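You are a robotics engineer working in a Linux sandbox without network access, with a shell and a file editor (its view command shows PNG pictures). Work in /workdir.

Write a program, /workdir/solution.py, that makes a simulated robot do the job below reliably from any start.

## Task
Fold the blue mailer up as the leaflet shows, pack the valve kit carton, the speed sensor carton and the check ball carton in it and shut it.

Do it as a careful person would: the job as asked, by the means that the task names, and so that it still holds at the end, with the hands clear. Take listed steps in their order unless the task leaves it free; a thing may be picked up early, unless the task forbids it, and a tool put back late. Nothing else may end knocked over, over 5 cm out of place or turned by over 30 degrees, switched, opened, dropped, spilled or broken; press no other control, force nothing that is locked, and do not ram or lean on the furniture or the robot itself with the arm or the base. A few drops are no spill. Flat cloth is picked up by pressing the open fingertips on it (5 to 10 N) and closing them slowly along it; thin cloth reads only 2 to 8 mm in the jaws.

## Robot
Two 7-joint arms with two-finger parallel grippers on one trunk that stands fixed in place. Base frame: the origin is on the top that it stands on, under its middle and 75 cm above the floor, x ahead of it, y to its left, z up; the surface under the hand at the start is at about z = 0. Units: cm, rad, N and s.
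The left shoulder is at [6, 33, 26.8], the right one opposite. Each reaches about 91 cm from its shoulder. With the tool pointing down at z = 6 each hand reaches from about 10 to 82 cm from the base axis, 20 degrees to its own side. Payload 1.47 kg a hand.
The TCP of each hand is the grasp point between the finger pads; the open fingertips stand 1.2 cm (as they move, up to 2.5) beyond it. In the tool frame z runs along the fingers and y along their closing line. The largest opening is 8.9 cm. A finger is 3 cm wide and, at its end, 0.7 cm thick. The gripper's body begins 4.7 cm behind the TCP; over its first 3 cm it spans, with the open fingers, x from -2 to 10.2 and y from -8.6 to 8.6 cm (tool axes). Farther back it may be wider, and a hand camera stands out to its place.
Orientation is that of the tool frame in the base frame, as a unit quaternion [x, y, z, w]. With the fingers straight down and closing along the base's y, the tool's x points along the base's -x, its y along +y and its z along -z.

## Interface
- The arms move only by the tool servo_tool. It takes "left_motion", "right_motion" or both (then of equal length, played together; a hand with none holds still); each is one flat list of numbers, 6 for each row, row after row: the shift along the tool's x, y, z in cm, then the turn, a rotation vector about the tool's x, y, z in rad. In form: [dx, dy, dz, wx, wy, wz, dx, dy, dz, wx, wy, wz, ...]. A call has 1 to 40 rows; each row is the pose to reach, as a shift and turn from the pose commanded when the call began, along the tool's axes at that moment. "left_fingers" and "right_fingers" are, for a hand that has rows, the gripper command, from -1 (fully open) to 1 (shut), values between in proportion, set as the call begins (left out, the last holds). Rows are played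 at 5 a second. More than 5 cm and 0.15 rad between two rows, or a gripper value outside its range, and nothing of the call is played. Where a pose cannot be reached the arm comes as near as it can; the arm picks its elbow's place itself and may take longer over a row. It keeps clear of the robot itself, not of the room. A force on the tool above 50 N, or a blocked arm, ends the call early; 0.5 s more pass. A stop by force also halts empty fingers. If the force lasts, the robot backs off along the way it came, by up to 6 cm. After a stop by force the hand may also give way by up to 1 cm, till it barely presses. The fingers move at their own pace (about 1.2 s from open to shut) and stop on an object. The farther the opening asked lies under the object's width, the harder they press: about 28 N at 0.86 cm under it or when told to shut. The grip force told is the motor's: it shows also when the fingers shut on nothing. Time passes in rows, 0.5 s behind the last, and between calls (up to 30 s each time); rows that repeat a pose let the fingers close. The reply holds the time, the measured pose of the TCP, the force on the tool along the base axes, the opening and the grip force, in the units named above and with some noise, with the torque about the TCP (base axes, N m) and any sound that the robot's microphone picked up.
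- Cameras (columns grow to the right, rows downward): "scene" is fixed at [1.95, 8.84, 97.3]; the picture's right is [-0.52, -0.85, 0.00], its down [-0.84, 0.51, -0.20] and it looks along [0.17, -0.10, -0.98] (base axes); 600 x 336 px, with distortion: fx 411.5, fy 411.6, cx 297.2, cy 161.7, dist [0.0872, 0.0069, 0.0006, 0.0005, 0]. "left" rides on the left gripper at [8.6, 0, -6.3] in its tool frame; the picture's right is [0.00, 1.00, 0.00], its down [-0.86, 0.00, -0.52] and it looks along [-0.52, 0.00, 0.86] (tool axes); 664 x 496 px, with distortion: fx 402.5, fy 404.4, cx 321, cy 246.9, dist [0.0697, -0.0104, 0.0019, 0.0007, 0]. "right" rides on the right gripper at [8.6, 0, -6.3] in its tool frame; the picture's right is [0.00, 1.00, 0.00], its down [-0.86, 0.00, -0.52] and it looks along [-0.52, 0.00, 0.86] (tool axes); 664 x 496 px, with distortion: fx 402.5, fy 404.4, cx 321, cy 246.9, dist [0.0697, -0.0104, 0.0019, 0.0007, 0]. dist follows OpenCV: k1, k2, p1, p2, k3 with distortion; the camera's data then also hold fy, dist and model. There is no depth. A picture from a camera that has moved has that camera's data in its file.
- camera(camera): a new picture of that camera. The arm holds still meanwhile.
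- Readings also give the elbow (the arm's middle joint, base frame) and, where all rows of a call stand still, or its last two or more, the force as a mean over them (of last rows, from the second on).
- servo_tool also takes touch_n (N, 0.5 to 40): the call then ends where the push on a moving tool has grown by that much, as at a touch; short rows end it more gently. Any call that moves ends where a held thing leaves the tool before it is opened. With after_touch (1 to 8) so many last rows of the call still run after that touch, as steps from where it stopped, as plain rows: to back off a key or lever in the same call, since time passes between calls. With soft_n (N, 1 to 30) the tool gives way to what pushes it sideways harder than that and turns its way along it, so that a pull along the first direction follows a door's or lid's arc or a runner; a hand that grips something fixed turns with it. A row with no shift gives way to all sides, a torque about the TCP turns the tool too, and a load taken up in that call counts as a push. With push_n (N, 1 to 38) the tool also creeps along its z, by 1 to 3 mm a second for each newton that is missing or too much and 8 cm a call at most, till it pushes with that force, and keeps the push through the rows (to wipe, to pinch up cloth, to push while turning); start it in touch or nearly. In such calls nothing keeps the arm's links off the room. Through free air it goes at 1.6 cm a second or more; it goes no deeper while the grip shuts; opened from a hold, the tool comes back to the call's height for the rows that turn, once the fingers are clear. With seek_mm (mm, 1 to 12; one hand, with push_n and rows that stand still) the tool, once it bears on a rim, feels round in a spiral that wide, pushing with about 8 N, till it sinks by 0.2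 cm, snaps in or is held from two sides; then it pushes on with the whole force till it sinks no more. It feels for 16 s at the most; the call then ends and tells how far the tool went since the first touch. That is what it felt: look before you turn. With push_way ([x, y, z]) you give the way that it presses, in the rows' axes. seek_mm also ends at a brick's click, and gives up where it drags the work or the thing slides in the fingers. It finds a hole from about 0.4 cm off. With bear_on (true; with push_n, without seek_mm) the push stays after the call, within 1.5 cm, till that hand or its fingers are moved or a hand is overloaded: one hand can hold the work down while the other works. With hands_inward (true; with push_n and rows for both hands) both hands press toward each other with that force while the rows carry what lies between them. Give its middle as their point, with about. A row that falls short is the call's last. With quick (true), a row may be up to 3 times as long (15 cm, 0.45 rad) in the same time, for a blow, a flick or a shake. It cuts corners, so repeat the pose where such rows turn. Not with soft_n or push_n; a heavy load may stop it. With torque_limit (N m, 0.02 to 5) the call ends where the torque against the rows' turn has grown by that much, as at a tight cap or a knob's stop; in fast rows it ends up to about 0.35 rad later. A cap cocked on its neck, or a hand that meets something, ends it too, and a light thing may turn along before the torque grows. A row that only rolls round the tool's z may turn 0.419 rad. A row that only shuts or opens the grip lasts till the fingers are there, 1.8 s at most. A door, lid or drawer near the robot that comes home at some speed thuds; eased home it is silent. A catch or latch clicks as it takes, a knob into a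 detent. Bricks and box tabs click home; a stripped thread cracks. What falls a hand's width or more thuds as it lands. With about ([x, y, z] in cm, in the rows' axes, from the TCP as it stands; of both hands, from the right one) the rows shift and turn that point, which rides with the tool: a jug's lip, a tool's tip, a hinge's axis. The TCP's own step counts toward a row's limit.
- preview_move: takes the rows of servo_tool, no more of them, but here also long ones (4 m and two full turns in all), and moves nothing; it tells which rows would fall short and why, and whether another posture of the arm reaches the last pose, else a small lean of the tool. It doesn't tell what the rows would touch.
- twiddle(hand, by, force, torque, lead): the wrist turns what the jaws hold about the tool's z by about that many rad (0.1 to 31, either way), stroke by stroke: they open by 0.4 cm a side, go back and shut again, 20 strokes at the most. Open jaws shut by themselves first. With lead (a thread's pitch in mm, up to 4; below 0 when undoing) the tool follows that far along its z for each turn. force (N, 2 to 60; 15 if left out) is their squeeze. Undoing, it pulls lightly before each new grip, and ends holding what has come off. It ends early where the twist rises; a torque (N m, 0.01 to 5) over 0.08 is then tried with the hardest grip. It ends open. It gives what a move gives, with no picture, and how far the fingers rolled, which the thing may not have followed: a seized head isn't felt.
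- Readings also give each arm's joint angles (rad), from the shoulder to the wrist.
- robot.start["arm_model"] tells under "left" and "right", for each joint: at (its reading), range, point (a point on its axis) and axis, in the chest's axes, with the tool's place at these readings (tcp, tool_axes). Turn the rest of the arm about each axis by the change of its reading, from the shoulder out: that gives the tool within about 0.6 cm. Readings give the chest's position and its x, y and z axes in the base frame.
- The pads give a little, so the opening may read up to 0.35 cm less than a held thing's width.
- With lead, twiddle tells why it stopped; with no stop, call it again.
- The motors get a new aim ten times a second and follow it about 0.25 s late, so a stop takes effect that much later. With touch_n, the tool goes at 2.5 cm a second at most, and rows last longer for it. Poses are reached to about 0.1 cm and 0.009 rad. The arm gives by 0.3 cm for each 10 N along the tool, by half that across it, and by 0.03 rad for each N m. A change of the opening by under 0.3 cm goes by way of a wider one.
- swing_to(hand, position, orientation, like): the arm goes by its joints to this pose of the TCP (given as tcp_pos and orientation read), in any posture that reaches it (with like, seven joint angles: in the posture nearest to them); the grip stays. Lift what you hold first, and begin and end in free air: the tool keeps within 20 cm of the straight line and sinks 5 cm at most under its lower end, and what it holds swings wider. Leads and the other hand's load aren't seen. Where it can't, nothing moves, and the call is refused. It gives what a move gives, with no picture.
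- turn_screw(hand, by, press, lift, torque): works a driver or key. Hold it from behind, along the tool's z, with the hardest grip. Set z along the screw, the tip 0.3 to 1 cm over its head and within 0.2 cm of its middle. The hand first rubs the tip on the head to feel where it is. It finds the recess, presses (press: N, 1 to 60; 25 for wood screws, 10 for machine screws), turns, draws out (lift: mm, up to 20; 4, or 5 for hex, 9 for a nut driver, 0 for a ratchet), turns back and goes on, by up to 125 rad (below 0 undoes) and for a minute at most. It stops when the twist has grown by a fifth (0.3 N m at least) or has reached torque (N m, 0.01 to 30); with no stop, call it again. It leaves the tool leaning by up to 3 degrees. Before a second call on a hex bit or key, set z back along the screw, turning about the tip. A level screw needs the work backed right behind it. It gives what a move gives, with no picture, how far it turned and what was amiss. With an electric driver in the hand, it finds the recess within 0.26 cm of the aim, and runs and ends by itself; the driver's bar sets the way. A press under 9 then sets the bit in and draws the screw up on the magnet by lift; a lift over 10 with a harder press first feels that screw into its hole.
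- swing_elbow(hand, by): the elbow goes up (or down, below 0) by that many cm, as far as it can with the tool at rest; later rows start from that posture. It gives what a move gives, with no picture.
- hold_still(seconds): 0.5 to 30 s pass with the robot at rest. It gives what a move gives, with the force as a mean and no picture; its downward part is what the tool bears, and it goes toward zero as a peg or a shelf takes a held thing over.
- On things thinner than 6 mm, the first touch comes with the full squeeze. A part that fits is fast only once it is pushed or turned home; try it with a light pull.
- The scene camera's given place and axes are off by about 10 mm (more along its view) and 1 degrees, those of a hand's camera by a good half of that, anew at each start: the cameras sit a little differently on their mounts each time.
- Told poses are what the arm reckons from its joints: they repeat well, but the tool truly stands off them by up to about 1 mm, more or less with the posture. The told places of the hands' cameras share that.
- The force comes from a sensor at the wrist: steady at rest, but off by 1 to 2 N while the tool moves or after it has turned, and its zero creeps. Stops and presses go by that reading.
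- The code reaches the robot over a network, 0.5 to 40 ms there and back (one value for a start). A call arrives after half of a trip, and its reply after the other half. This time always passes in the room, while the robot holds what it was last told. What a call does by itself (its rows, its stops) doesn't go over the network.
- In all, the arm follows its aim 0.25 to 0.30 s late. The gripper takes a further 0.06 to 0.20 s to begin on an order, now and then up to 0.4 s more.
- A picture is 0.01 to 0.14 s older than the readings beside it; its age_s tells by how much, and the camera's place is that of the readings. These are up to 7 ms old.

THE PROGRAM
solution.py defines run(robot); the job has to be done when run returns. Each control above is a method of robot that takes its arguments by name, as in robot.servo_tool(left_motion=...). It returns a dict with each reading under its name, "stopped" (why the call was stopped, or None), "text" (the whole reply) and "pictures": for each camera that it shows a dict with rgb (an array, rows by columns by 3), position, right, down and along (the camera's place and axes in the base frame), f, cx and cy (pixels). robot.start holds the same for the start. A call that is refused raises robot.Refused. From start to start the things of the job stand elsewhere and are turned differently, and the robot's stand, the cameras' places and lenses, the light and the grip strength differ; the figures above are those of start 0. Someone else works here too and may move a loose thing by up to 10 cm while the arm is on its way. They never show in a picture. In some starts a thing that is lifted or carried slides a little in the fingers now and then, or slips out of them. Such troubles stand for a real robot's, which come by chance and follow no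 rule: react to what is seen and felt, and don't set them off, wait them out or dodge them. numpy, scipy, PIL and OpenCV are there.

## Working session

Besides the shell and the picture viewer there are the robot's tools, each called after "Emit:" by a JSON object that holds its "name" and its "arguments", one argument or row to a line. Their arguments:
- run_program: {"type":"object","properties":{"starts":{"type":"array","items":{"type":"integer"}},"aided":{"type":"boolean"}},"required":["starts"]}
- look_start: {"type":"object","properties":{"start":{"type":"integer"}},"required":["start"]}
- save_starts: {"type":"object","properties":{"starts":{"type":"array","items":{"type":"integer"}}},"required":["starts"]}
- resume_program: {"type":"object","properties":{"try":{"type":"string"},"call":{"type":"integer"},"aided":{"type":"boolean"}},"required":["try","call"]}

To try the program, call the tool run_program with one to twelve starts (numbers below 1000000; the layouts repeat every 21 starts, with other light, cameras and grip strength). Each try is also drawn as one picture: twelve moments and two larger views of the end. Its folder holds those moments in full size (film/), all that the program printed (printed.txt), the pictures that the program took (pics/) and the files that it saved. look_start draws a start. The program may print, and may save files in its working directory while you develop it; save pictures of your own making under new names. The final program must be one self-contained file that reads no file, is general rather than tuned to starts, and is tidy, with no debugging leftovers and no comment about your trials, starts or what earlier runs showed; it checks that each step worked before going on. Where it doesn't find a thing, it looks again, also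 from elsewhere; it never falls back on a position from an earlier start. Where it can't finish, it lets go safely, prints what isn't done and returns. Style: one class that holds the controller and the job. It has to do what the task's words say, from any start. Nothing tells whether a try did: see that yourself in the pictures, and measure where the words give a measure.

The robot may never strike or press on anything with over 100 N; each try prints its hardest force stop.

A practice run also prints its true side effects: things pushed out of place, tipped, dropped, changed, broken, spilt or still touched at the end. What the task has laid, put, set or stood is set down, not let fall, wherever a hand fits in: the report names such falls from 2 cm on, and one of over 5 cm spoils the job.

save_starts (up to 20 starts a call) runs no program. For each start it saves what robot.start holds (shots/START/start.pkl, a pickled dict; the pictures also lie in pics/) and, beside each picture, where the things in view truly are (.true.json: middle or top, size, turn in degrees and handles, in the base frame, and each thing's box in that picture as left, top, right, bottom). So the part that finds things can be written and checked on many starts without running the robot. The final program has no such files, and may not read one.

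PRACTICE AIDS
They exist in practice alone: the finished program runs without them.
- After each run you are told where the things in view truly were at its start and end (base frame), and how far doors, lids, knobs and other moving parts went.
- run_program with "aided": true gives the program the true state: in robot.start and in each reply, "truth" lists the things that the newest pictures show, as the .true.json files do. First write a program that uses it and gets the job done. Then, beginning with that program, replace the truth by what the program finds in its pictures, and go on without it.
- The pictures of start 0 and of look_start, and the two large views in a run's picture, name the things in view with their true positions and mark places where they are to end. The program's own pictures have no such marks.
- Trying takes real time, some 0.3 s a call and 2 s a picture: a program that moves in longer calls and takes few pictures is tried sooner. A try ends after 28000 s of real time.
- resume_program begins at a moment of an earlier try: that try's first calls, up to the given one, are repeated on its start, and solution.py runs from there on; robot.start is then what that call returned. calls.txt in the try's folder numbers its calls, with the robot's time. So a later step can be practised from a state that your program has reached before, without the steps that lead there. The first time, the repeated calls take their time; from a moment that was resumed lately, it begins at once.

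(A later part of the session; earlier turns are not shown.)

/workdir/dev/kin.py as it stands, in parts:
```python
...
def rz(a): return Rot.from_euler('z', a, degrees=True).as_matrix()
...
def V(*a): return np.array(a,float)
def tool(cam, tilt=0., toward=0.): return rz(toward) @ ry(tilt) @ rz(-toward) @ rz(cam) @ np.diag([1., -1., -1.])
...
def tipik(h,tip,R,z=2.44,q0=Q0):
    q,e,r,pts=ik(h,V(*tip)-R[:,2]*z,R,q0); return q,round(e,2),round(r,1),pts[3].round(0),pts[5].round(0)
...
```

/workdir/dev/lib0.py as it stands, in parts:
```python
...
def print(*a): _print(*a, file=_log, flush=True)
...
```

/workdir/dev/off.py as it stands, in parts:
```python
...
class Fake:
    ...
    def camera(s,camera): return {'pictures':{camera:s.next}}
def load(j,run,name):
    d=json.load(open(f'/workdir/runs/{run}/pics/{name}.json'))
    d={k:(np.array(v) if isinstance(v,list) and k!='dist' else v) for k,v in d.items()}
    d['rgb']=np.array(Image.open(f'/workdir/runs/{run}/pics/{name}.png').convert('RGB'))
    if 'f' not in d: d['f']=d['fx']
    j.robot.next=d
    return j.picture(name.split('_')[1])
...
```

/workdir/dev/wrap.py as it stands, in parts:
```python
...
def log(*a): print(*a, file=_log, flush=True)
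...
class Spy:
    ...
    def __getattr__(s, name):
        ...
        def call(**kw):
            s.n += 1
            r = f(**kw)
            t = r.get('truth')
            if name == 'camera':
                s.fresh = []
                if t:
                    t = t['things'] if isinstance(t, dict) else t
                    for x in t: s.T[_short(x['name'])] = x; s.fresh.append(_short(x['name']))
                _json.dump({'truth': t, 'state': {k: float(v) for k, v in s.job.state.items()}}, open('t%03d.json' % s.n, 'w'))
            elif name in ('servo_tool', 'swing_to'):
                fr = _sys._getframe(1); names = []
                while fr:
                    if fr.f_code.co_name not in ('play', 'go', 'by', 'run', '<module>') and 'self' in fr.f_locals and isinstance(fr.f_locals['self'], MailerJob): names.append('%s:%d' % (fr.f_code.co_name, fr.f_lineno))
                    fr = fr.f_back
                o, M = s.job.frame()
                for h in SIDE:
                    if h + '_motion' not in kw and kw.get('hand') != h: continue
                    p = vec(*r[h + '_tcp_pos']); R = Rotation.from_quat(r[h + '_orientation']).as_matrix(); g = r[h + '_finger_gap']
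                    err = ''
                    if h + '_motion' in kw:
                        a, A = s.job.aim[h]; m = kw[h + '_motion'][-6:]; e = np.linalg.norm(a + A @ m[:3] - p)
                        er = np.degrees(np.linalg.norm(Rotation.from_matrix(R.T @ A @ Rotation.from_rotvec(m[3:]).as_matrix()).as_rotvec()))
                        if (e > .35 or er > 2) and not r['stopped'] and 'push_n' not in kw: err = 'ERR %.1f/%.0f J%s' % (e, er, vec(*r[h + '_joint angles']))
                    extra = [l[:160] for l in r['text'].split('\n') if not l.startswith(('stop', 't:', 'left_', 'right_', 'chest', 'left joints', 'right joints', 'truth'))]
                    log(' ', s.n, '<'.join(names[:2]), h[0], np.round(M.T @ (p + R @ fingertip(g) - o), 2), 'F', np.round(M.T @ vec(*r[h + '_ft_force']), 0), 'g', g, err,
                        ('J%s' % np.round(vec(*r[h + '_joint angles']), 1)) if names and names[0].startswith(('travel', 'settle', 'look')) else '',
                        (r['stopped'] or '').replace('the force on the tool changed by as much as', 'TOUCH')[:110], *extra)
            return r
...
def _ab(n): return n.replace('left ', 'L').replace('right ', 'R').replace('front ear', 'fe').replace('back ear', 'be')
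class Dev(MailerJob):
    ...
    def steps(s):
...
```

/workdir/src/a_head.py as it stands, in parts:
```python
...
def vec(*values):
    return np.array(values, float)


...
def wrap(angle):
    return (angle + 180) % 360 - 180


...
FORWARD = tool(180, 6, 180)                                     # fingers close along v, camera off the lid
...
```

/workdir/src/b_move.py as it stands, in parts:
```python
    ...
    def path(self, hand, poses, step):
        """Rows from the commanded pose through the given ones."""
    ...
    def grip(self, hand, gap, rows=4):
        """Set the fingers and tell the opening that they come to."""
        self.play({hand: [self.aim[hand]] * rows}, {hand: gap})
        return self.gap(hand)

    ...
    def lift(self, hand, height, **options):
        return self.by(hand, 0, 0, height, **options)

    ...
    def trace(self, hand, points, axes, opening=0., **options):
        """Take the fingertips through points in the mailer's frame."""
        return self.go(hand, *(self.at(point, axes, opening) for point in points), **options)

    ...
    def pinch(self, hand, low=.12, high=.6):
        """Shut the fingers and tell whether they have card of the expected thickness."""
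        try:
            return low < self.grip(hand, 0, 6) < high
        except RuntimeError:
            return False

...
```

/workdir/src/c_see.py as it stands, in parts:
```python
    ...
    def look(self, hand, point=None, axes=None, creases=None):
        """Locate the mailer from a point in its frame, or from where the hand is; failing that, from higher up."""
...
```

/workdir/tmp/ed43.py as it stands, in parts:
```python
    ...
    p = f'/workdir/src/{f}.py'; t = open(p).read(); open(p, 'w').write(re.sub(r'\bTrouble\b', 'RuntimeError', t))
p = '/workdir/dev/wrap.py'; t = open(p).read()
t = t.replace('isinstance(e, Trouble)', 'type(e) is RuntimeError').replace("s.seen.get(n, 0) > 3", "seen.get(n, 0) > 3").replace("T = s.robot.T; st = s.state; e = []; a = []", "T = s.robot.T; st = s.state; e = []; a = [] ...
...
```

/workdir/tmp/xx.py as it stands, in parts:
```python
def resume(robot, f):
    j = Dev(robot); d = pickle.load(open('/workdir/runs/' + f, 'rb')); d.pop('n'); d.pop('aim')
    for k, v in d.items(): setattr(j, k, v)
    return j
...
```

```bash
cd /workdir
cat > dev/x.py <<'E'
def allt(j, cams=('scene','left','right')):
    for c in cams: j.robot.camera(camera=c)
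    T=j.robot.T; m=T['blue mailer']
    log('   T', m['centre'], m['yaw'], ', '.join('%s %.0f' % (_ab(n), T[n]['now']) for n in T if n in ('front','back','left front ear','left back ear','right outer')))
def run(robot):
    j = resume(robot, '088_start104/s183.pkl'); j.peek=()
    j.state.update(x=29.1, y=4.9, yaw=-.1)
    for u in (.6, .4, .2, 0, -.2, -.4, -.6):
        j.look('left', (-2, 9, 14), FORWARD)
        log('u', u)
        j.trace('left', [(u, 9, 9), (u, 9, 1.9)], FORWARD, gap=5)
        j.pinch('left', high=.8)
        allt(j)
        j.grip('left', 5); j.lift('left', 7)
E
dev/xb
```

```text
(no output)
```

Emit:
{"name": "resume_program", "arguments": {
  "try": "088_start104",
  "call": 180,
  "aided": true
}}

```text
start 104: the program ran to its end; ended at 445 s after 63 calls; force stops 1, the hardest at 50 N; side effects: none; picture: runs/091_start104/film.png
truly, at the start (base frame, cm): blue mailer middle [8.0, 16.7, 0.2], turned -98.0 degrees; valve kit carton middle [24.2, 47.5, 0.9], turned -54.0 degrees; blue mailer inside top [8.4, 16.7, 0.3], turned -98.0 degrees; speed sensor carton middle [34.9, -1.3, 0.9], turned 91.0 degrees; check ball carton middle [31.2, -11.4, 0.8], turned 122.0 degrees; leaflet middle [50.6, 16.9, 13.3], turned -83.0 degrees; blue mailer tuck flap middle [32.7, 13.4, 0.2], turned to 0.0 degrees (shut 90.0, open 0.0); blue mailer right lid wing middle [23.4, 4.0, 0.2], turned to 0.0 degrees (shut 90.0, open 0.0); blue mailer lid middle [24.8, 14.4, 0.2], turned to 0.0 degrees (shut 90.0, open 0.0); blue mailer left lid wing middle [26.2, 24.9, 0.2], turned to 0.0 degrees (shut 90.0, open 0.0); blue mailer left back ear middle [17.9, 26.9, 0.2], turned to -0.0 degrees (shut 90.0, open 0.0); blue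 mailer back wall middle [16.5, 15.6, 0.2], turned to -0.0 degrees (shut 90.0, open 0.0); blue mailer right back ear middle [14.8, 4.3, 0.2], turned to -0.0 degrees (shut 90.0, open 0.0); blue mailer left inner wall middle [10.6, 36.0, 0.2], turned to -0.0 degrees (shut 90.0, open 0.0); blue mailer left wall top middle [10.1, 32.6, 0.2], turned to -0.0 degrees (shut 90.0, open 0.0); blue mailer left outer wall middle [9.7, 29.1, 0.2], turned to 0.0 degrees (shut 90.0, open 0.0)
truly, at the end (base frame, cm): blue mailer middle [29.6, 3.8, 0.2], turned -85.0 degrees; valve kit carton middle [24.2, 47.5, 0.9], turned -54.0 degrees; blue mailer inside top [30.0, 3.9, 0.3], turned -85.0 degrees; speed sensor carton middle [33.0, -33.5, 0.9], turned -30.0 degrees; blue mailer left front ear middle [24.8, 13.0, 3.7], turned to 76.4 degrees (shut 90.0, open 0.0); blue mailer left back ear middle [32.9, 13.7, 3.8], turned to 76.2 degrees (shut 90.0, open 0.0); blue mailer left lid wing middle [37.7, 15.1, 11.1], turned to 0.2 degrees (shut 90.0, open 0.0); blue mailer left outer wall middle [28.5, 16.3, 0.2], turned to 0.1 degrees (shut 90.0, open 0.0); blue mailer left wall top middle [28.2, 19.8, 0.2], turned to 0.0 degrees (shut 90.0, open 0.0); blue mailer lid middle [38.7, 4.7, 11.1], turned to 0.5 degrees (shut 90.0, open 0.0); blue mailer front wall middle [23.4, 3.3, 3.2], turned to 74.2 degrees (shut 90.0, open 0.0); blue mailer back wall middle [36.0, 4.4, 3.1], turned to 71.1 degrees (shut 90.0, open 0.0); blue mailer left inner wall middle [27.9, 23.2, 0.2], turned to -0.0 degrees (shut 90.0, open 0.0); blue mailer right inner wall middle [31.3, -14.8, 3.9], turned to 0.6 degrees (shut 90.0, open 0.0); blue mailer right lid wing middle [39.6, -5.8, 11.1], turned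 to 0.2 degrees (shut 90.0, open 0.0); blue mailer tuck flap middle [41.0, 4.9, 18.8], turned to 3.9 degrees (shut 90.0, open 0.0)
truly, parts that move: blue mailer tuck flap turns from 90 (shut) to 0 (open) degrees: 0 at the start, 0 to 89.4 on the way, 3.9 at the end; blue mailer right lid wing turns from 90 (shut) to 0 (open) degrees: 0 at the start, 0 to 0.7 on the way, 0.2 at the end; blue mailer lid turns from 90 (shut) to 0 (open) degrees: 0 at the start, -0.3 to 4.1 on the way, 0.5 at the end; blue mailer left lid wing turns from 90 (shut) to 0 (open) degrees: 0 at the start, 0 to 0.7 on the way, 0.2 at the end; blue mailer left back ear turns from 90 (shut) to 0 (open) degrees: -0 at the start, -29.6 to 148.5 on the way, 76.2 at the end; blue mailer back wall turns from 90 (shut) to 0 (open) degrees: -0 at the start, -0.1 to 148.2 on the way, 71.1 at the end; blue mailer right back ear turns from 90 (shut) to 0 (open) degrees: -0 at the start, -29.6 to 148.3 on the way, 73.9 at the end; blue mailer left inner wall turns from 90 (shut) to 0 (open) degrees: -0 at the start, -0 to -0 on the way, -0 at the end
```

```bash
cd /workdir && cat runs/091_start104/log.txt | sed -E 's/<[^ ]*//; s/ +/ /g' | grep -E "^u|  ?T |locate|grip.* g 0|trace" | cut -c1-150; ls runs/091_start104/pics | grep left.png | tr '\n' ' '
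```

```text
* 2 locate OK [72 0] [28.93 5. -0.16] err [-0. 0.11] front 76/76?, back 75?, lid -3/1?, flap 5/4?, Lfe 77/76?, Lbe 77/76, Rfe 80?, Rbe 74?, Router 21?
u 0.6
 3 trace:305 l [0.68 8.98 2.02] F [ 0. -1. 0.] g 5.0 
 4 grip:245 l [0.7 8.97 1.92] F [-0. -1. 0.] g 0.3 
 T [29.2, 4.8, 0.2] -89.0 Lfe 76, Lbe 88, front 75, back 74
* 11 locate OK [73 5] [29.25 4.96 1.31] err [0.04 0.12] front 76/75?, back 76/74?, lid -3/1?, flap 5/4?, Lfe 77/76?, Lbe 78/76, Rfe 80?, Rbe 74?, Rout
u 0.4
 12 trace:305 l [0.47 9. 2.1 ] F [-1. -1. 0.] g 5.0 
 13 grip:245 l [0.49 9.01 1.9 ] F [-0. -1. 0.] g 0.33 
 T [29.7, 4.7, 0.2] -86.0 Lfe 86, Lbe 87, front 75, back 74
* 20 locate OK [74 2] [29.68 4.79 4.22] err [0. 0.08] front 76/75?, back 76?, lid -3/0?, flap 5/4?, Lfe 77/76?, Lbe 78/76, Rfe 80/78?, Rbe 74?, Router
u 0.2
 21 trace:305 l [0.31 9. 2.06] F [-0. -1. 0.] g 4.96 
 22 grip:245 l [0.31 8.94 1.9 ] F [-0. -1. 0.] g 0.33 
 T [30.0, 4.5, 0.2] -84.0 Lfe 86, Lbe 87, front 75, back 73
* 29 locate OK [77 0] [30.1 4.65 6.4 ] err [0.06 0.12] front 76/75?, back 76?, lid -3/0?, flap 5/4?, Lfe 77/76?, Lbe 78/76, Rfe 80/78?, Rbe 74?, Route
u 0
 30 trace:305 l [0.08 8.99 2.06] F [-0. -1. 0.] g 5.0 
 31 grip:245 l [0.1 8.92 1.98] F [-0. -2. 2.] g 0.33 
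 T [30.3, 4.3, 0.2] -82.0 Lfe 85, Lbe 86, front 74, back 72
* 38 locate OK [75 3] [30.36 4.4 8.29] err [0.04 0.11] front 76/74?, back 75?, lid -3/0?, flap 5/4?, Lfe 77/76?, Lbe 78/76, Rfe 80/78?, Rbe 74?, Route
u -0.2
 39 trace:305 l [-0.14 8.96 2.07] F [-1. -1. -0.] g 5.03 
 40 grip:245 l [-0.13 8.94 1.92] F [ 0. -2. 2.] g 0.33 
 T [30.2, 4.1, 0.2] -82.0 Lfe 87, Lbe 87, front 74, back 71
* 47 locate OK [74 2] [30.27 4.21 7.68] err [0.13 0.04] front 76/74?, back 75?, lid -3/0?, flap 5/4?, Lfe 77/76?, Lbe 78/76, Rfe 80/78?, Rbe 74?, Rout
u -0.4
 48 trace:305 l [-0.34 8.96 2.03] F [-1. -2. -0.] g 4.96 
 49 grip:245 l [-0.36 8.93 1.83] F [-1. -2. -0.] g 0.33 
 T [29.9, 3.9, 0.2] -84.0 Lfe 88, Lbe 88, front 74, back 71
* 56 locate OK [76 5] [29.96 4.08 6.57] err [0.11 0.13] front 76/74?, back 74?, lid -3/0?, flap 5/4?, Lfe 77/76?, Lbe 78/76, Rfe 80/78?, Rbe 74?, Rout
u -0.6
 57 trace:305 l [-0.59 8.91 2.01] F [-1. -2. 0.] g 4.96 
 58 grip:245 l [-0.56 8.92 1.86] F [-1. -1. 0.] g 0.3 
 T [29.6, 3.9, 0.2] -85.0 Lfe 88, Lbe 76, front 74, back 71
217_left.png 220_left.png 224_left.png 229_left.png 233_left.png 238_left.png 242_left.png 247_left.png 251_left.png 256_left.png 260_left.png 265_left.png 269_left.png 274_left.png 278_left.png 
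```

```bash
cd /workdir && ls runs/091_start104/pics | grep png | tr '\n' ' ' | cut -c1-600; python3 - <<'E'
from PIL import Image
import os
d='runs/091_start104/pics/'
a=[Image.open(d+n+'.png') for n in ('224_left','251_left','278_left')]
b=[Image.open(d+n+'.png') for n in ('225_right','252_right','279_right')]
W=Image.new('RGB',(664*3,496*2))
for i,x in enumerate(a): W.paste(x,(664*i,0))
for i,x in enumerate(b): W.paste(x,(664*i,496))
W.resize((1500,747)).save('tmp/m1.png')
E
```

```text
217_left.png 220_left.png 223_scene.png 224_left.png 225_right.png 229_left.png 232_scene.png 233_left.png 234_right.png 238_left.png 241_scene.png 242_left.png 243_right.png 247_left.png 250_scene.png 251_left.png 252_right.png 256_left.png 259_scene.png 260_left.png 261_right.png 265_left.png 268_scene.png 269_left.png 270_right.png 274_left.png 277_scene.png 278_left.png 279_right.png 
```

View /workdir/tmp/m1.png

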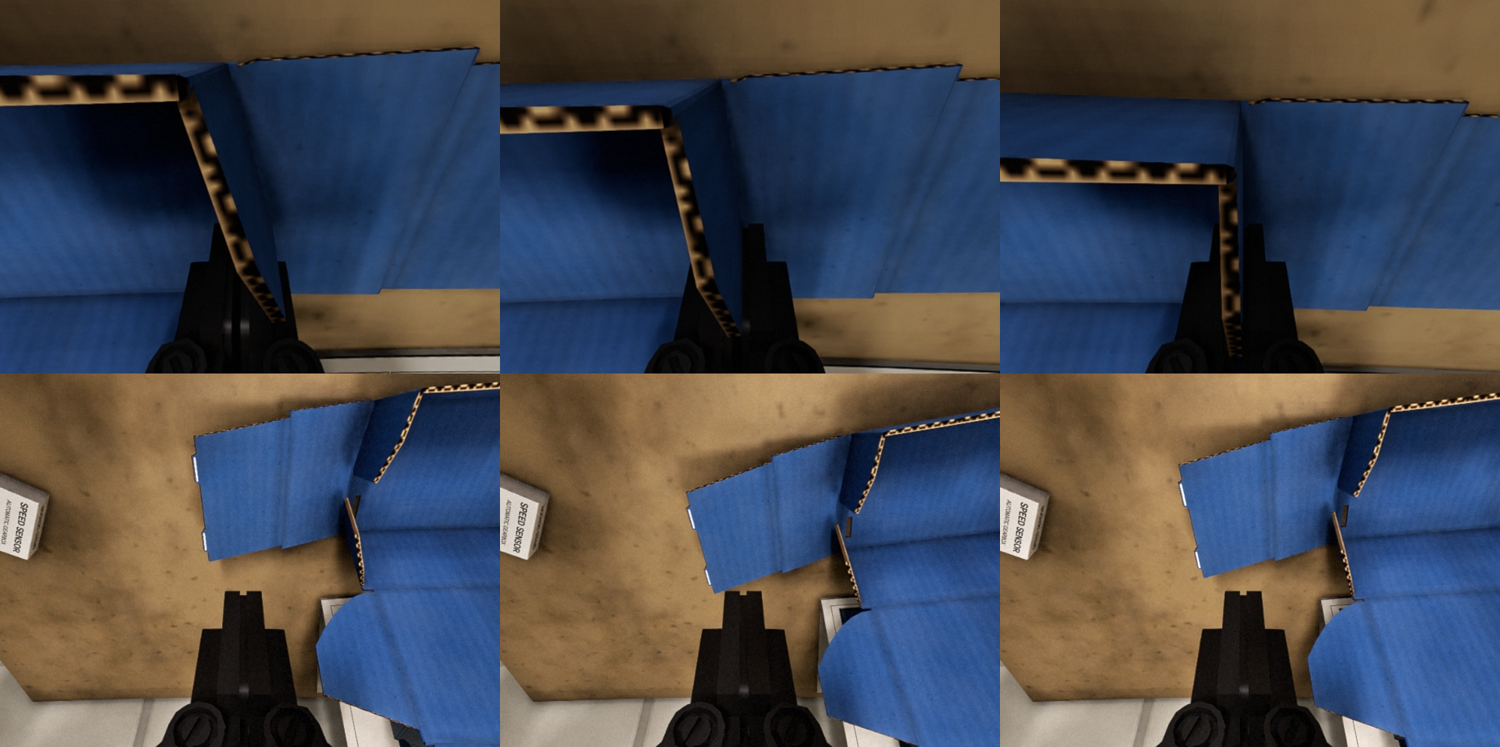

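```bash
cd /workdir
cat > dev/x.py <<'E'
def run(robot):
    log(robot.start['text'])
    j = Dev(robot)
    for c in ('scene','left','right'): j.robot.camera(camera=c)
    T=j.robot.T; m=T['blue mailer']
    log('   T', m['centre'], m['yaw'], ', '.join('%s %.0f' % (_ab(n), T[n]['now']) for n in T if 'now' in T[n]))
    log(robot.start.get('arm_model'))
    log(robot.hold_still(seconds=1)['text'])
E
dev/xb; dev/c 089 103 4 200; dev/c 089 103 5 200; dev/g 089 103 105 114 200
```

```text
===== 4 fold the front wall call 116 t 225.5 19:38:30
 117 trace l [-1.91 15.26 19.13] F [0 0 0] g 0.0 
* 118 locate OK [153 5] [24.55 1.4 0.23] err [0.07 0.16] front 25, back 58/57?, lid -0?, flap 5?
 119 fold_front_wall l [-12.16 -5.12 16.35] F [0 0 0] g 0.0 ERR 0.4/1 
 120 trace l [-14.11 -4.98 0.63] F [0 0 0] g 0.0 
 121 trace l [-3.19 -5.09 4.29] F [-2 1 2] g 0.0 
 122 trace l [-2.14 -5.13 3.13] F [-4 3 7] g 0.0 STOP20 TOUCH
 123 fold_front_wall l [-2.61 -5.06 4.52] F [-1 0 1] g 0.0 
 124 trace l [-8.94 -4.91 12.15] F [0 0 0] g 0.0 
 125 fold_front_wall l [-6.8 4.12 19.03] F [0 0 0] g 0.0 
 126 look l [-2.05 14.95 18.83] F [0 0 0] g 0.0 
* 127 locate OK [131 25] [24.99 1.37 -0.79] err [0.07 0.16] front 82/82, back 57?, lid 1?, flap 5?, Lfe -9/-9, Rfe -19/-9?
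===== 5 fold the back wall call 127 t 249.5 19:39:14
 128 trace l [20.11 -5.16 16.09] F [0 0 0] g 0.0 ERR 0.5/1 
 129 fold_back_wall l [1.92 -5.05 4.58] F [2 0 1] g 0.0 ERR 0.4/1 
 130 fold_back_wall l [1.08 -5.17 3.18] F [2 2 7] g 0.0 STOP25 TOUCH
 131 fold_back_wall l [1.59 -5.1 4.53] F [1 0 1] g 0.0 
 132 fold_back_wall l [2.12 14.06 25.85] F [0 0 0] g 0.0 
 133 look l [-0.91 17.09 18.82] F [0 0 0] g 0.0 
* 134 locate OK [147 22] [24.98 1.38 -0.57] err [0.09 0.18] front 82, back 83?, lid 2/1?, flap 5/4?, Lfe -9/-9, Lbe -11/-11, Rfe -19/-9, Rbe -13/-11?
 135 lift r [-0.23 -20.6 1.17] F [0 0 0] g 7.95 STOP3 LEFT
 136 lift r [0.03 -20.58 11.01] F [0 0 0] g 7.95 
 105 lift:253 r [-8.41 -6.06 7.87] F [0 0 0] g 0.0 ERR 0.4/0 J[ 0.26 -0.68 1 2.78 0.72 0.91 2.22] 
 106 swing_lid:1068 l [16.62 4.41 13.81] F [0 0 0] g 0.29 
 107 look:586 r [ -3.04 -15.95 15.02] F [-0 0 -0] g 0.0 J[ 0.2 -1 0.6 2.8 0.5 1.2 2 ] 
* 108 locate OK [126 0] [25.04 0.33 -0.37] err [ 0.06 -0.09] front 26, back 47/46?, lid 2/2?, flap 40/41?
 109 slide:337 l [16.39 5 13.73] F [ 0 -0 0] g 0.29 
* 110 locate OK [118 1] [24.68 1.1 -0.25] err [ 0.06 -0.02] front 26, back 47/46?, lid 2/2?, flap 40/41?
 111 trace:305 r [ 0.01 -20.24 1.53] F [0 0 0] g 7.95 
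 112 lift:253 r [ 0.06 -20.24 0.32] F [-1 -0 1] g 7.95 STOP10 TOUCH was asked; the commanded pose now lies on the row's line, as far along a
 113 push:250 r [ 0.2 -20.25 0.2 ] F [-3 -6 25] g 8.47 
 114 swing_lid:1068 l [13.77 4.42 15.92] F [-0 -1 1] g 0.32 
```

Emit:
{"name": "resume_program", "arguments": {
  "try": "088_start103",
  "call": 126,
  "aided": true
}}

```text
start 103: the program ran to its end; ended at 247 s after 4 calls; force stops 0; side effects: parts mailer right inner is still touched; picture: runs/092_start103/film.png
truly, at the start (base frame, cm): blue mailer middle [6.1, 17.2, 0.2], turned -89.0 degrees; valve kit carton middle [27.5, 46.5, 0.9], turned -143.0 degrees; blue mailer inside top [6.5, 17.2, 0.3], turned -89.0 degrees; speed sensor carton middle [34.2, -10.1, 0.9], turned -81.0 degrees; check ball carton middle [16.0, -4.0, 0.8], turned 106.0 degrees; leaflet middle [51.0, 22.2, 13.3], turned -85.0 degrees; blue mailer tuck flap middle [31.0, 17.8, 0.2], turned to 0.0 degrees (shut 90.0, open 0.0); blue mailer left lid wing middle [22.8, 28.1, 0.2], turned to 0.0 degrees (shut 90.0, open 0.0); blue mailer right lid wing middle [23.3, 7.1, 0.2], turned to 0.0 degrees (shut 90.0, open 0.0); blue mailer lid middle [23.0, 17.6, 0.2], turned to 0.0 degrees (shut 90.0, open 0.0); blue mailer left back ear middle [14.2, 28.8, 0.2], turned to -0.0 degrees (shut 90.0, open 0.0); blue mailer right back ear middle [14.7, 6.0, 0.2], turned to -0.0 degrees (shut 90.0, open 0.0)
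truly, at the end (base frame, cm): blue mailer middle [25.2, 1.0, 0.2], turned -91.0 degrees; valve kit carton middle [27.5, 46.5, 0.9], turned -143.0 degrees; blue mailer inside top [25.6, 1.0, 0.3], turned -91.0 degrees; speed sensor carton middle [33.2, -33.5, 0.9], turned -150.0 degrees; check ball carton middle [28.6, -37.9, 0.8], turned 30.0 degrees; blue mailer right inner wall middle [24.9, -18.4, 0.2], turned to 0.4 degrees (shut 90.0, open 0.0); blue mailer right wall top middle [25.0, -14.9, 0.2], turned to -0.4 degrees (shut 90.0, open 0.0); blue mailer tuck flap middle [41.4, 0.8, 16.5], turned to 5.1 degrees (shut 90.0, open 0.0); blue mailer right outer wall middle [25.0, -11.5, 0.2], turned to 0.0 degrees (shut 90.0, open 0.0); blue mailer right front ear middle [18.8, -10.2, 3.1], turned to -10.0 degrees (shut 90.0, open 0.0); blue mailer right back ear middle [32.1, -10.4, 2.6], turned to 0.3 degrees (shut 90.0, open 0.0); blue mailer lid middle [37.1, 0.9, 9.7], turned to 0.9 degrees (shut 90.0, open 0.0); blue mailer right lid wing middle [36.9, -9.7, 9.7], turned to 0.6 degrees (shut 90.0, open 0.0); blue mailer left lid wing middle [37.3, 11.4, 9.7], turned to 0.6 degrees (shut 90.0, open 0.0); blue mailer back wall middle [32.4, 0.9, 2.8], turned to 55.4 degrees (shut 90.0, open 0.0); blue mailer front wall middle [19.4, 1.1, 3.2], turned to 82.2 degrees (shut 90.0, open 0.0)
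truly, parts that move: blue mailer tuck flap turns from 90 (shut) to 0 (open) degrees: 0 at the start, -0.1 to 89.2 on the way, 5.1 at the end; blue mailer left lid wing turns from 90 (shut) to 0 (open) degrees: 0 at the start, 0 to 0.7 on the way, 0.6 at the end; blue mailer right lid wing turns from 90 (shut) to 0 (open) degrees: 0 at the start, 0 to 0.6 on the way, 0.6 at the end; blue mailer lid turns from 90 (shut) to 0 (open) degrees: 0 at the start, -0.2 to 3.8 on the way, 0.9 at the end; blue mailer left back ear turns from 90 (shut) to 0 (open) degrees: -0 at the start, -0 to 0.2 on the way, 0.2 at the end; blue mailer right back ear turns from 90 (shut) to 0 (open) degrees: -0 at the start, -0 to 0.3 on the way, 0.3 at the end; blue mailer left outer wall turns from 90 (shut) to 0 (open) degrees: 0 at the start, 0 to 0.3 on the way, 0.1 at the end; blue mailer back wall turns from 90 (shut) to 0 (open) degrees: -0 at the start, -0.1 to 59.5 on the way, 55.4 at the end
```

```bash
cd /workdir && cat runs/092_start103/log.txt | cut -c1-260 | grep -v "^truth" | head -60; python3 - <<'E'
import pickle,glob
f=sorted(glob.glob('shots/*/start.pkl'))[0]
d=pickle.load(open(f,'rb'))
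for j in d['arm_model']['right']['joints'] if 'joints' in d['arm_model']['right'] else [d['arm_model']['right']]: print(j)
E
```

```text
t: 246.5
left_tcp_pos: [45.61, -4.15, 18.51]
left_orientation: [0.713, 0.7, -0.043, -0.034]
left_ft_force: [0.2, 0.3, -0.2]
left_moment: [-0.04, 0.02, 0.0]
left_finger_gap: 0.0
left_finger_force: 22.2
left_joint angles: [-0.133, 0.574, 1.063, 1.705, -0.431, 1.23, 2.585]
left_elbow: [24.5, 30.91, 50.01]
right_tcp_pos: [25.4, -19.05, 1.0]
right_orientation: [-0.706, 0.708, -0.005, 0.009]
right_ft_force: [2.5, 0.0, 18.9]
right_still pressing with: 26
right_moment: [-0.12, -0.21, 0.04]
right_finger_gap: 8.67
right_finger_force: 12.8
right_joint angles: [0.084, -0.23, 0.731, 3.054, 0.534, 0.281, 1.859]
right_elbow: [2.79, -29.69, 56.19]
left joints allow a turn about the tool's z of: [5.934, -0.524]
chest position: [-0.0, 0.01, 26.79]
chest axes: [[1.0, 0.0, 0.0002], [0.0, 1.0, -0.0001], [-0.0002, 0.0001, 1.0]]
stops so far: 1
stopped in row 1 (right hand): the arm was blocked (arm near the robot's body); the commanded pose is now the measured one
   T [25.2, 1.0, 0.2] -91.0 Rinner 0, Rstrip -0, flap 5, Router -0, Rbe 0, Rfe -10, lid 1, Rwing 1, Lwing 1, back 55, front 82, Lbe 0
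{'left': {'at': [-1.09048, -0.29164, 0.69639, 2.20976, 0.20089, 1.16623, 2.64697], 'range': [[-3.05433, 3.05433], [-2.02458, 2.05949], [-3.05433, 3.05433], [-0.05236, 3.15905], [-3.05433, 3.05433], [-1.65806, 3.10669], [-3.05433, 3.05433]], 'point': [[6.0, 33.
t: 247.3
left_tcp_pos: [45.61, -4.15, 18.5]
left_orientation: [0.713, 0.7, -0.043, -0.034]
left_ft_force: [-0.1, 0.2, -0.1]
left_mean force: [0.06, 0.11, -0.05]
left_moment: [-0.02, -0.01, 0.0]
left_finger_gap: 0.0
left_finger_force: 22.6
left_joint angles: [-0.133, 0.574, 1.063, 1.705, -0.431, 1.23, 2.585]
left_elbow: [24.5, 30.91, 50.01]
right_tcp_pos: [25.02, -19.16, 0.38]
right_orientation: [-0.707, 0.707, -0.003, 0.004]
right_ft_force: [0.5, 1.8, 10.3]
right_mean force: [1.72, 0.52, 17.47]
right_still pressing with: 26
right_moment: [-0.02, 0.0, -0.01]
right_finger_gap: 8.61
right_finger_force: 6.7
right_joint angles: [0.068, -0.194, 0.744, 3.056, 0.52, 0.253, 1.868]
right_elbow: [3.9, -29.6, 56.31]
chest position: [-0.0, 0.01, 26.79]
chest axes: [[1.0, 0.0, 0.0001], [0.0, 1.0, -0.0001], [-0.0001, 0.0001, 1.0]]
stops so far: 2
stopped (right hand): the arm was blocked (arm near the robot's body); the commanded pose is now the measured one
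{'at': [1.23133, -0.86813, -0.68085, 2.22791, -0.50283, 1.64567, -2.43334], 'range': [[-3.05433, 3.05433], [-2.02458, 2.05949], [-3.05433, 3.05433], [-0.05236, 3.15905], [-3.05433, 3.05433], [-1.65806, 3.10669], [-3.05433, 3.05433]], 'point': [[6.0, -33.0, 0.0], [6.0, -33.0, 0.0], [-1.44, -54.08, 18.94], [2.55, -52.7, 22.05], [30.54, -33.65, 31.38], [30.54, -33.65, 31.38], [36.31, -28.71, 21.68]], 'axis': [[0.0, 0.0, 1.0], [-0.9429, 0.333, 0.0], [-0.2541, -0.7196, 0.6463], [-0.5972, 0.6423, 0.4804], [0.7575, 0.6485, 0.0746], [-0.6503, 0.7597, -0.0003], [0.0001, -0.0003, -1.0]], 'slides': [False, False, False, False, False, False, False], 'tcp': [36.31, -28.72, 6.7], 'tool_axes': [[-1.0, 0.0003, -0.0001], [0.0003, 1.0, -0.0003], [0.0001, -0.0003, -1.0]]}
```

```bash
cd /workdir
cat dev/kin.py | head -60
```

```text
import pickle,numpy as np
from scipy.spatial.transform import Rotation as Rot
from scipy.optimize import least_squares
np.set_printoptions(precision=2, suppress=True, linewidth=200)
AM=pickle.load(open('/workdir/shots/0/start.pkl','rb'))['arm_model']
def rz(a): return Rot.from_euler('z', a, degrees=True).as_matrix()
def ry(a): return Rot.from_euler('y', a, degrees=True).as_matrix()
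def V(*a): return np.array(a,float)
def tool(cam, tilt=0., toward=0.): return rz(toward) @ ry(tilt) @ rz(-toward) @ rz(cam) @ np.diag([1., -1., -1.])
def fk(h,q):
    m=AM[h]; R=np.eye(3); t=np.zeros(3); pts=[]
    for i in range(7):
        a=V(*m['axis'][i]); a/=np.linalg.norm(a); p=V(*m['point'][i]); pts.append(R@p+t+[0,0,26.8])
        r=Rot.from_rotvec(a*(q[i]-m['at'][i])).as_matrix(); t=t+R@(p-r@p); R=R@r
    return R@m['tcp']+t+[0,0,26.8], R@np.array(m['tool_axes']).T, np.array(pts)
Q0=V(.3,-.76,.08,2.5,.06,1.38,.36)
def ik(h,p,R,q0=Q0,w=.3):
    lim=np.array(AM[h]['range']); lo,hi=lim[:,0]+.03,lim[:,1]-.03
    def f(q):
        a,B,_=fk(h,q); return np.r_[(a-p)*3,Rot.from_matrix(B@R.T).as_rotvec()*100,(q-q0)*w*V(.3,.3,1,.3,.5,.2,.1)]
    s=least_squares(f,np.clip(q0,lo+1e-3,hi-1e-3),bounds=(lo,hi),max_nfev=80)
    a,B,pts=fk(h,s.x); return s.x,np.linalg.norm(a-p),np.degrees(np.linalg.norm(Rot.from_matrix(B@R.T).as_rotvec())),pts
def tipik(h,tip,R,z=2.44,q0=Q0):
    q,e,r,pts=ik(h,V(*tip)-R[:,2]*z,R,q0); return q,round(e,2),round(r,1),pts[3].round(0),pts[5].round(0)
if __name__=='__main__':
    print(fk('left',Q0)[:2],fk('right',Q0)[:2])
    for d in (14,16,18,20,22,25):
        print(d,[tipik('right',(6+d*.7,-33+d*.7,0),tool(c))[:3] for c in (45,135,-45)])
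    for t in (30,45,60): print(t,tipik('right',(22,-8.5,0),tool(0,t,-90)))
```

```bash
cd /workdir && cat > tmp/k1.py <<'E'
import sys; sys.path.insert(0,'dev')
from kin import *
for x,y,yaw in ((24.6,1,0),(25,1,0),(24.6,3,0),(24,1.5,8),(23.8,1.5,10),(23.6,2,12),(23.4,2,15)):
    R=rz(yaw); P=lambda *p: V(x,y,0)+R@V(*p)
    print((x,y,yaw),'holder',P(0,-20.3,0),*tipik('right',P(0,-20.3,0.),R@tool(-90),z=1.4,q0=V(.1,-.3,.6,2.9,.5,.4,1.9))[:3])
    print('    front',P(-13.9,-5,0),*tipik('left',P(-13.9,-5,.6),R@tool(0),q0=V(1.5,-.2,0,2.5,0,.5,1.5))[:3], 'back', P(20.3,-5,16.5))
print(tipik('right',(19,-16.3,0),tool(-90,12,0),q0=V(.1,-.3,.6,2.9,.5,.4,1.9)))
print(tipik('right',(23.5,2.4,0),tool(-90,23,-90),z=1.6,q0=V(.1,-.3,.6,2.9,.5,.4,1.9)))
print(tipik('right',(16.6,-6,0),tool(-90),q0=V(.1,-.3,.6,2.9,.5,.4,1.9)))
E
python3 tmp/k1.py; grep -h -o "J\[[^]]*\]" runs/08[3-9]*/log.txt | python3 -c "
import sys,numpy as np
a=np.array([[float(x) for x in l.strip()[2:-1].split()] for l in sys.stdin]); print(len(a), np.percentile(a[:,3],[50,90,99,100]))"; grep -l "out of reach" runs/0[78]*/log.txt; grep -h "out of reach" runs/0[78]*/log.txt | sed -E 's/<[^ ]*//; s/F \[[^]]*\]//; s/(left|right) hand out of reach, approached as far as the arm can//; s/ +/ /g' | cut -c1-220 | tail -22
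```

```text
(24.6, 1, 0) holder [ 24.6 -19.3   0. ] [ 0.2  -0.27  0.61  3.07  0.49  0.34  1.89] 0.0 0.0
    front [10.7 -4.   0. ] [ 1.45  0.1  -0.    2.6   0.    0.44  1.44] 0.0 0.0 back [44.9 -4.  16.5]
(25, 1, 0) holder [ 25.  -19.3   0. ] [ 0.18 -0.26  0.61  3.06  0.47  0.33  1.89] 0.0 0.0
    front [11.1 -4.   0. ] [ 1.44  0.1  -0.01  2.6   0.    0.44  1.43] 0.0 0.0 back [45.3 -4.  16.5]
(24.6, 3, 0) holder [ 24.6 -17.3   0. ] [ 0.22 -0.23  0.62  3.03  0.43  0.32  1.99] 0.0 0.0
    front [10.7 -2.   0. ] [ 1.44  0.05 -0.01  2.67  0.    0.42  1.44] 0.0 0.0 back [44.9 -2.  16.5]
(24, 1.5, 8) holder [ 26.83 -18.6    0.  ] [ 0.1  -0.19  0.62  3.    0.37  0.32  1.79] 0.0 0.0
    front [10.93 -5.39  0.  ] [ 1.45  0.14 -0.    2.55  0.    0.45  1.58] 0.0 0.0 back [44.8  -0.63 16.5 ]
(23.8, 1.5, 10) holder [ 27.33 -18.49   0.  ] [ 0.08 -0.18  0.62  2.99  0.34  0.31  1.77] 0.0 0.0
    front [10.98 -5.84  0.  ] [ 1.45  0.15 -0.    2.54  0.    0.46  1.62] 0.0 0.0 back [44.66  0.1  16.5 ]
(23.6, 2, 12) holder [ 27.82 -17.86   0.  ] [ 0.07 -0.15  0.63  2.96  0.29  0.31  1.77] 0.0 0.0
    front [11.04 -5.78  0.  ] [ 1.45  0.15 -0.01  2.54  0.    0.46  1.65] 0.0 0.0 back [44.5   1.33 16.5 ]
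(23.4, 2, 15) holder [ 28.65 -17.61   0.  ] [ 0.04 -0.12  0.63  2.94  0.23  0.31  1.75] 0.0 0.0
    front [11.27 -6.43  0.  ] [ 1.44  0.16 -0.01  2.52  0.    0.46  1.7 ] 0.0 0.0 back [44.3   2.42 16.5 ]
(array([ 0.29, -0.31,  0.6 ,  2.99,  0.58,  0.63,  1.92]), np.float64(0.0), np.float64(0.0), array([  1., -31.,  56.]), array([ 18., -19.,  28.]))
(array([0.58, 0.23, 0.63, 2.58, 1.65, 0.02, 1.1 ]), np.float64(0.0), np.float64(0.0), array([ 13., -24.,  54.]), array([17., -5., 26.]))
(array([ 0.58, -0.13,  0.67,  2.88,  0.22,  0.37,  2.61]), np.float64(0.0), np.float64(0.0), array([  4., -30.,  56.]), array([ 13., -13.,  27.]))
2314 [2.7 2.9 3.  3.1]
runs/089_start109/log.txt
 443 leave_wing:1372 r [ 2.96 -17.16 11.45] g 5.95 ERR 7.7/54 J[-0.48 -0.65 0.33 3.08 1.21 1.3 0.65] : row 9 (row 9: the arm would meet the robot's body; short by 0.9 cm and 0.105 rad)
 447 trace:305 r [ -0.06 -14.24 26.11] g 5.95 ERR 18.2/54 J[-0.41 -1.14 -0.01 3.08 1.11 1.73 1.08] : row 3 (row 3: the arm would meet the robot's body; short by 0.8 cm and 0.0 rad)
```

```bash
cd /workdir && python3 - <<'E'
p='dev/wrap.py'; s=open(p).read()
s=s.replace("""                    if h + '_motion' not in kw and kw.get('hand') != h: continue
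""","""                    if h + '_motion' not in kw and kw.get('hand') != h:
                        if h + '_still pressing with' in r: log('      holder', h[0], vec(*r[h + '_tcp_pos']), 'F', vec(*r[h + '_ft_force']), 'g', r[h + '_finger_gap'], r[h + '_finger_force'], vec(*r[h + '_joint angles']))
                        continue
""")
open(p,'w').write(s)
E
grep "=====" runs/089_start103/log.txt | head -7
cat > dev/x.py <<'E'
def run(robot):
    j = resume(robot, '089_start103/step03.pkl'); j.peek=()
    j.first, j.stop = 3, 6
    for n, f in j.steps(): f()
E
dev/xb
```

```text
===== 0 find the things call 0 t 0.0 19:33:30
===== 1 lay the blank out call 10 t 17.3 19:33:53
===== 2 lift the flap call 72 t 134.6 19:35:53
===== 3 break the creases call 89 t 168.8 19:36:35
===== 4 fold the front wall call 116 t 225.5 19:38:30
===== 5 fold the back wall call 127 t 249.5 19:39:14
===== 6 fold the left ears call 136 t 276.2 19:40:11
```

Emit:
{"name": "resume_program", "arguments": {
  "try": "089_start103",
  "call": 89,
  "aided": true
}}

```text
start 103: the program ran to its end; ended at 276 s after 47 calls; force stops 0; side effects: none; picture: runs/093_start103/film.png
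truly, at the start (base frame, cm): blue mailer middle [6.1, 17.2, 0.2], turned -89.0 degrees; valve kit carton middle [27.5, 46.5, 0.9], turned -143.0 degrees; blue mailer inside top [6.5, 17.2, 0.3], turned -89.0 degrees; speed sensor carton middle [34.2, -10.1, 0.9], turned -81.0 degrees; check ball carton middle [16.0, -4.0, 0.8], turned 106.0 degrees; leaflet middle [51.0, 22.2, 13.3], turned -85.0 degrees; blue mailer tuck flap middle [31.0, 17.8, 0.2], turned to 0.0 degrees (shut 90.0, open 0.0); blue mailer left lid wing middle [22.8, 28.1, 0.2], turned to 0.0 degrees (shut 90.0, open 0.0); blue mailer right lid wing middle [23.3, 7.1, 0.2], turned to 0.0 degrees (shut 90.0, open 0.0); blue mailer lid middle [23.0, 17.6, 0.2], turned to 0.0 degrees (shut 90.0, open 0.0); blue mailer left back ear middle [14.2, 28.8, 0.2], turned to -0.0 degrees (shut 90.0, open 0.0); blue mailer right back ear middle [14.7, 6.0, 0.2], turned to -0.0 degrees (shut 90.0, open 0.0)
truly, at the end (base frame, cm): blue mailer middle [25.1, 1.2, 0.2], turned -91.0 degrees; blue mailer inside top [25.5, 1.2, 0.3], turned -91.0 degrees; speed sensor carton middle [33.1, -33.4, 0.9], turned 150.0 degrees; blue mailer right lid wing middle [31.5, -9.5, 11.7], turned to 0.4 degrees (shut 90.0, open 0.0); blue mailer right inner wall middle [24.6, -18.2, 0.2], turned to 0.3 degrees (shut 90.0, open 0.0); blue mailer right wall top middle [24.7, -14.8, 0.2], turned to -0.4 degrees (shut 90.0, open 0.0); blue mailer left lid wing middle [32.0, 11.6, 11.7], turned to 0.5 degrees (shut 90.0, open 0.0); blue mailer right front ear middle [18.6, -10.0, 3.1], turned to -10.1 degrees (shut 90.0, open 0.0); blue mailer right back ear middle [31.1, -10.3, 3.1], turned to -11.3 degrees (shut 90.0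, open 0.0); blue mailer right outer wall middle [24.8, -11.3, 0.2], turned to 0.0 degrees (shut 90.0, open 0.0); blue mailer tuck flap middle [32.3, 1.0, 19.6], turned to 4.4 degrees (shut 90.0, open 0.0); blue mailer left front ear middle [19.2, 12.7, 3.1], turned to -10.1 degrees (shut 90.0, open 0.0); blue mailer left back ear middle [31.6, 12.4, 3.1], turned to -11.3 degrees (shut 90.0, open 0.0); blue mailer lid middle [31.7, 1.0, 11.6], turned to 1.4 degrees (shut 90.0, open 0.0); blue mailer left wall top middle [25.5, 17.2, 0.2], turned to -0.0 degrees (shut 90.0, open 0.0); blue mailer left inner wall middle [25.6, 20.6, 0.2], turned to -0.0 degrees (shut 90.0, open 0.0)
truly, parts that move: blue mailer tuck flap turns from 90 (shut) to 0 (open) degrees: 0 at the start, 0 to 89.2 on the way, 4.4 at the end; blue mailer left lid wing turns from 90 (shut) to 0 (open) degrees: 0 at the start, 0 to 0.6 on the way, 0.5 at the end; blue mailer right lid wing turns from 90 (shut) to 0 (open) degrees: 0 at the start, 0 to 0.4 on the way, 0.4 at the end; blue mailer lid turns from 90 (shut) to 0 (open) degrees: 0 at the start, -0.3 to 3.8 on the way, 1.4 at the end; blue mailer left back ear turns from 90 (shut) to 0 (open) degrees: -0 at the start, -29.8 to 0.2 on the way, -11.3 at the end; blue mailer right back ear turns from 90 (shut) to 0 (open) degrees: -0 at the start, -29.8 to 0.3 on the way, -11.3 at the end; blue mailer left outer wall turns from 90 (shut) to 0 (open) degrees: 0 at the start, 0 to 0.3 on the way, 0 at the end; blue mailer back wall turns from 90 (shut) to 0 (open) degrees: -0 at the start, -0 to 148.3 on the way, 83.3 at the end
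```

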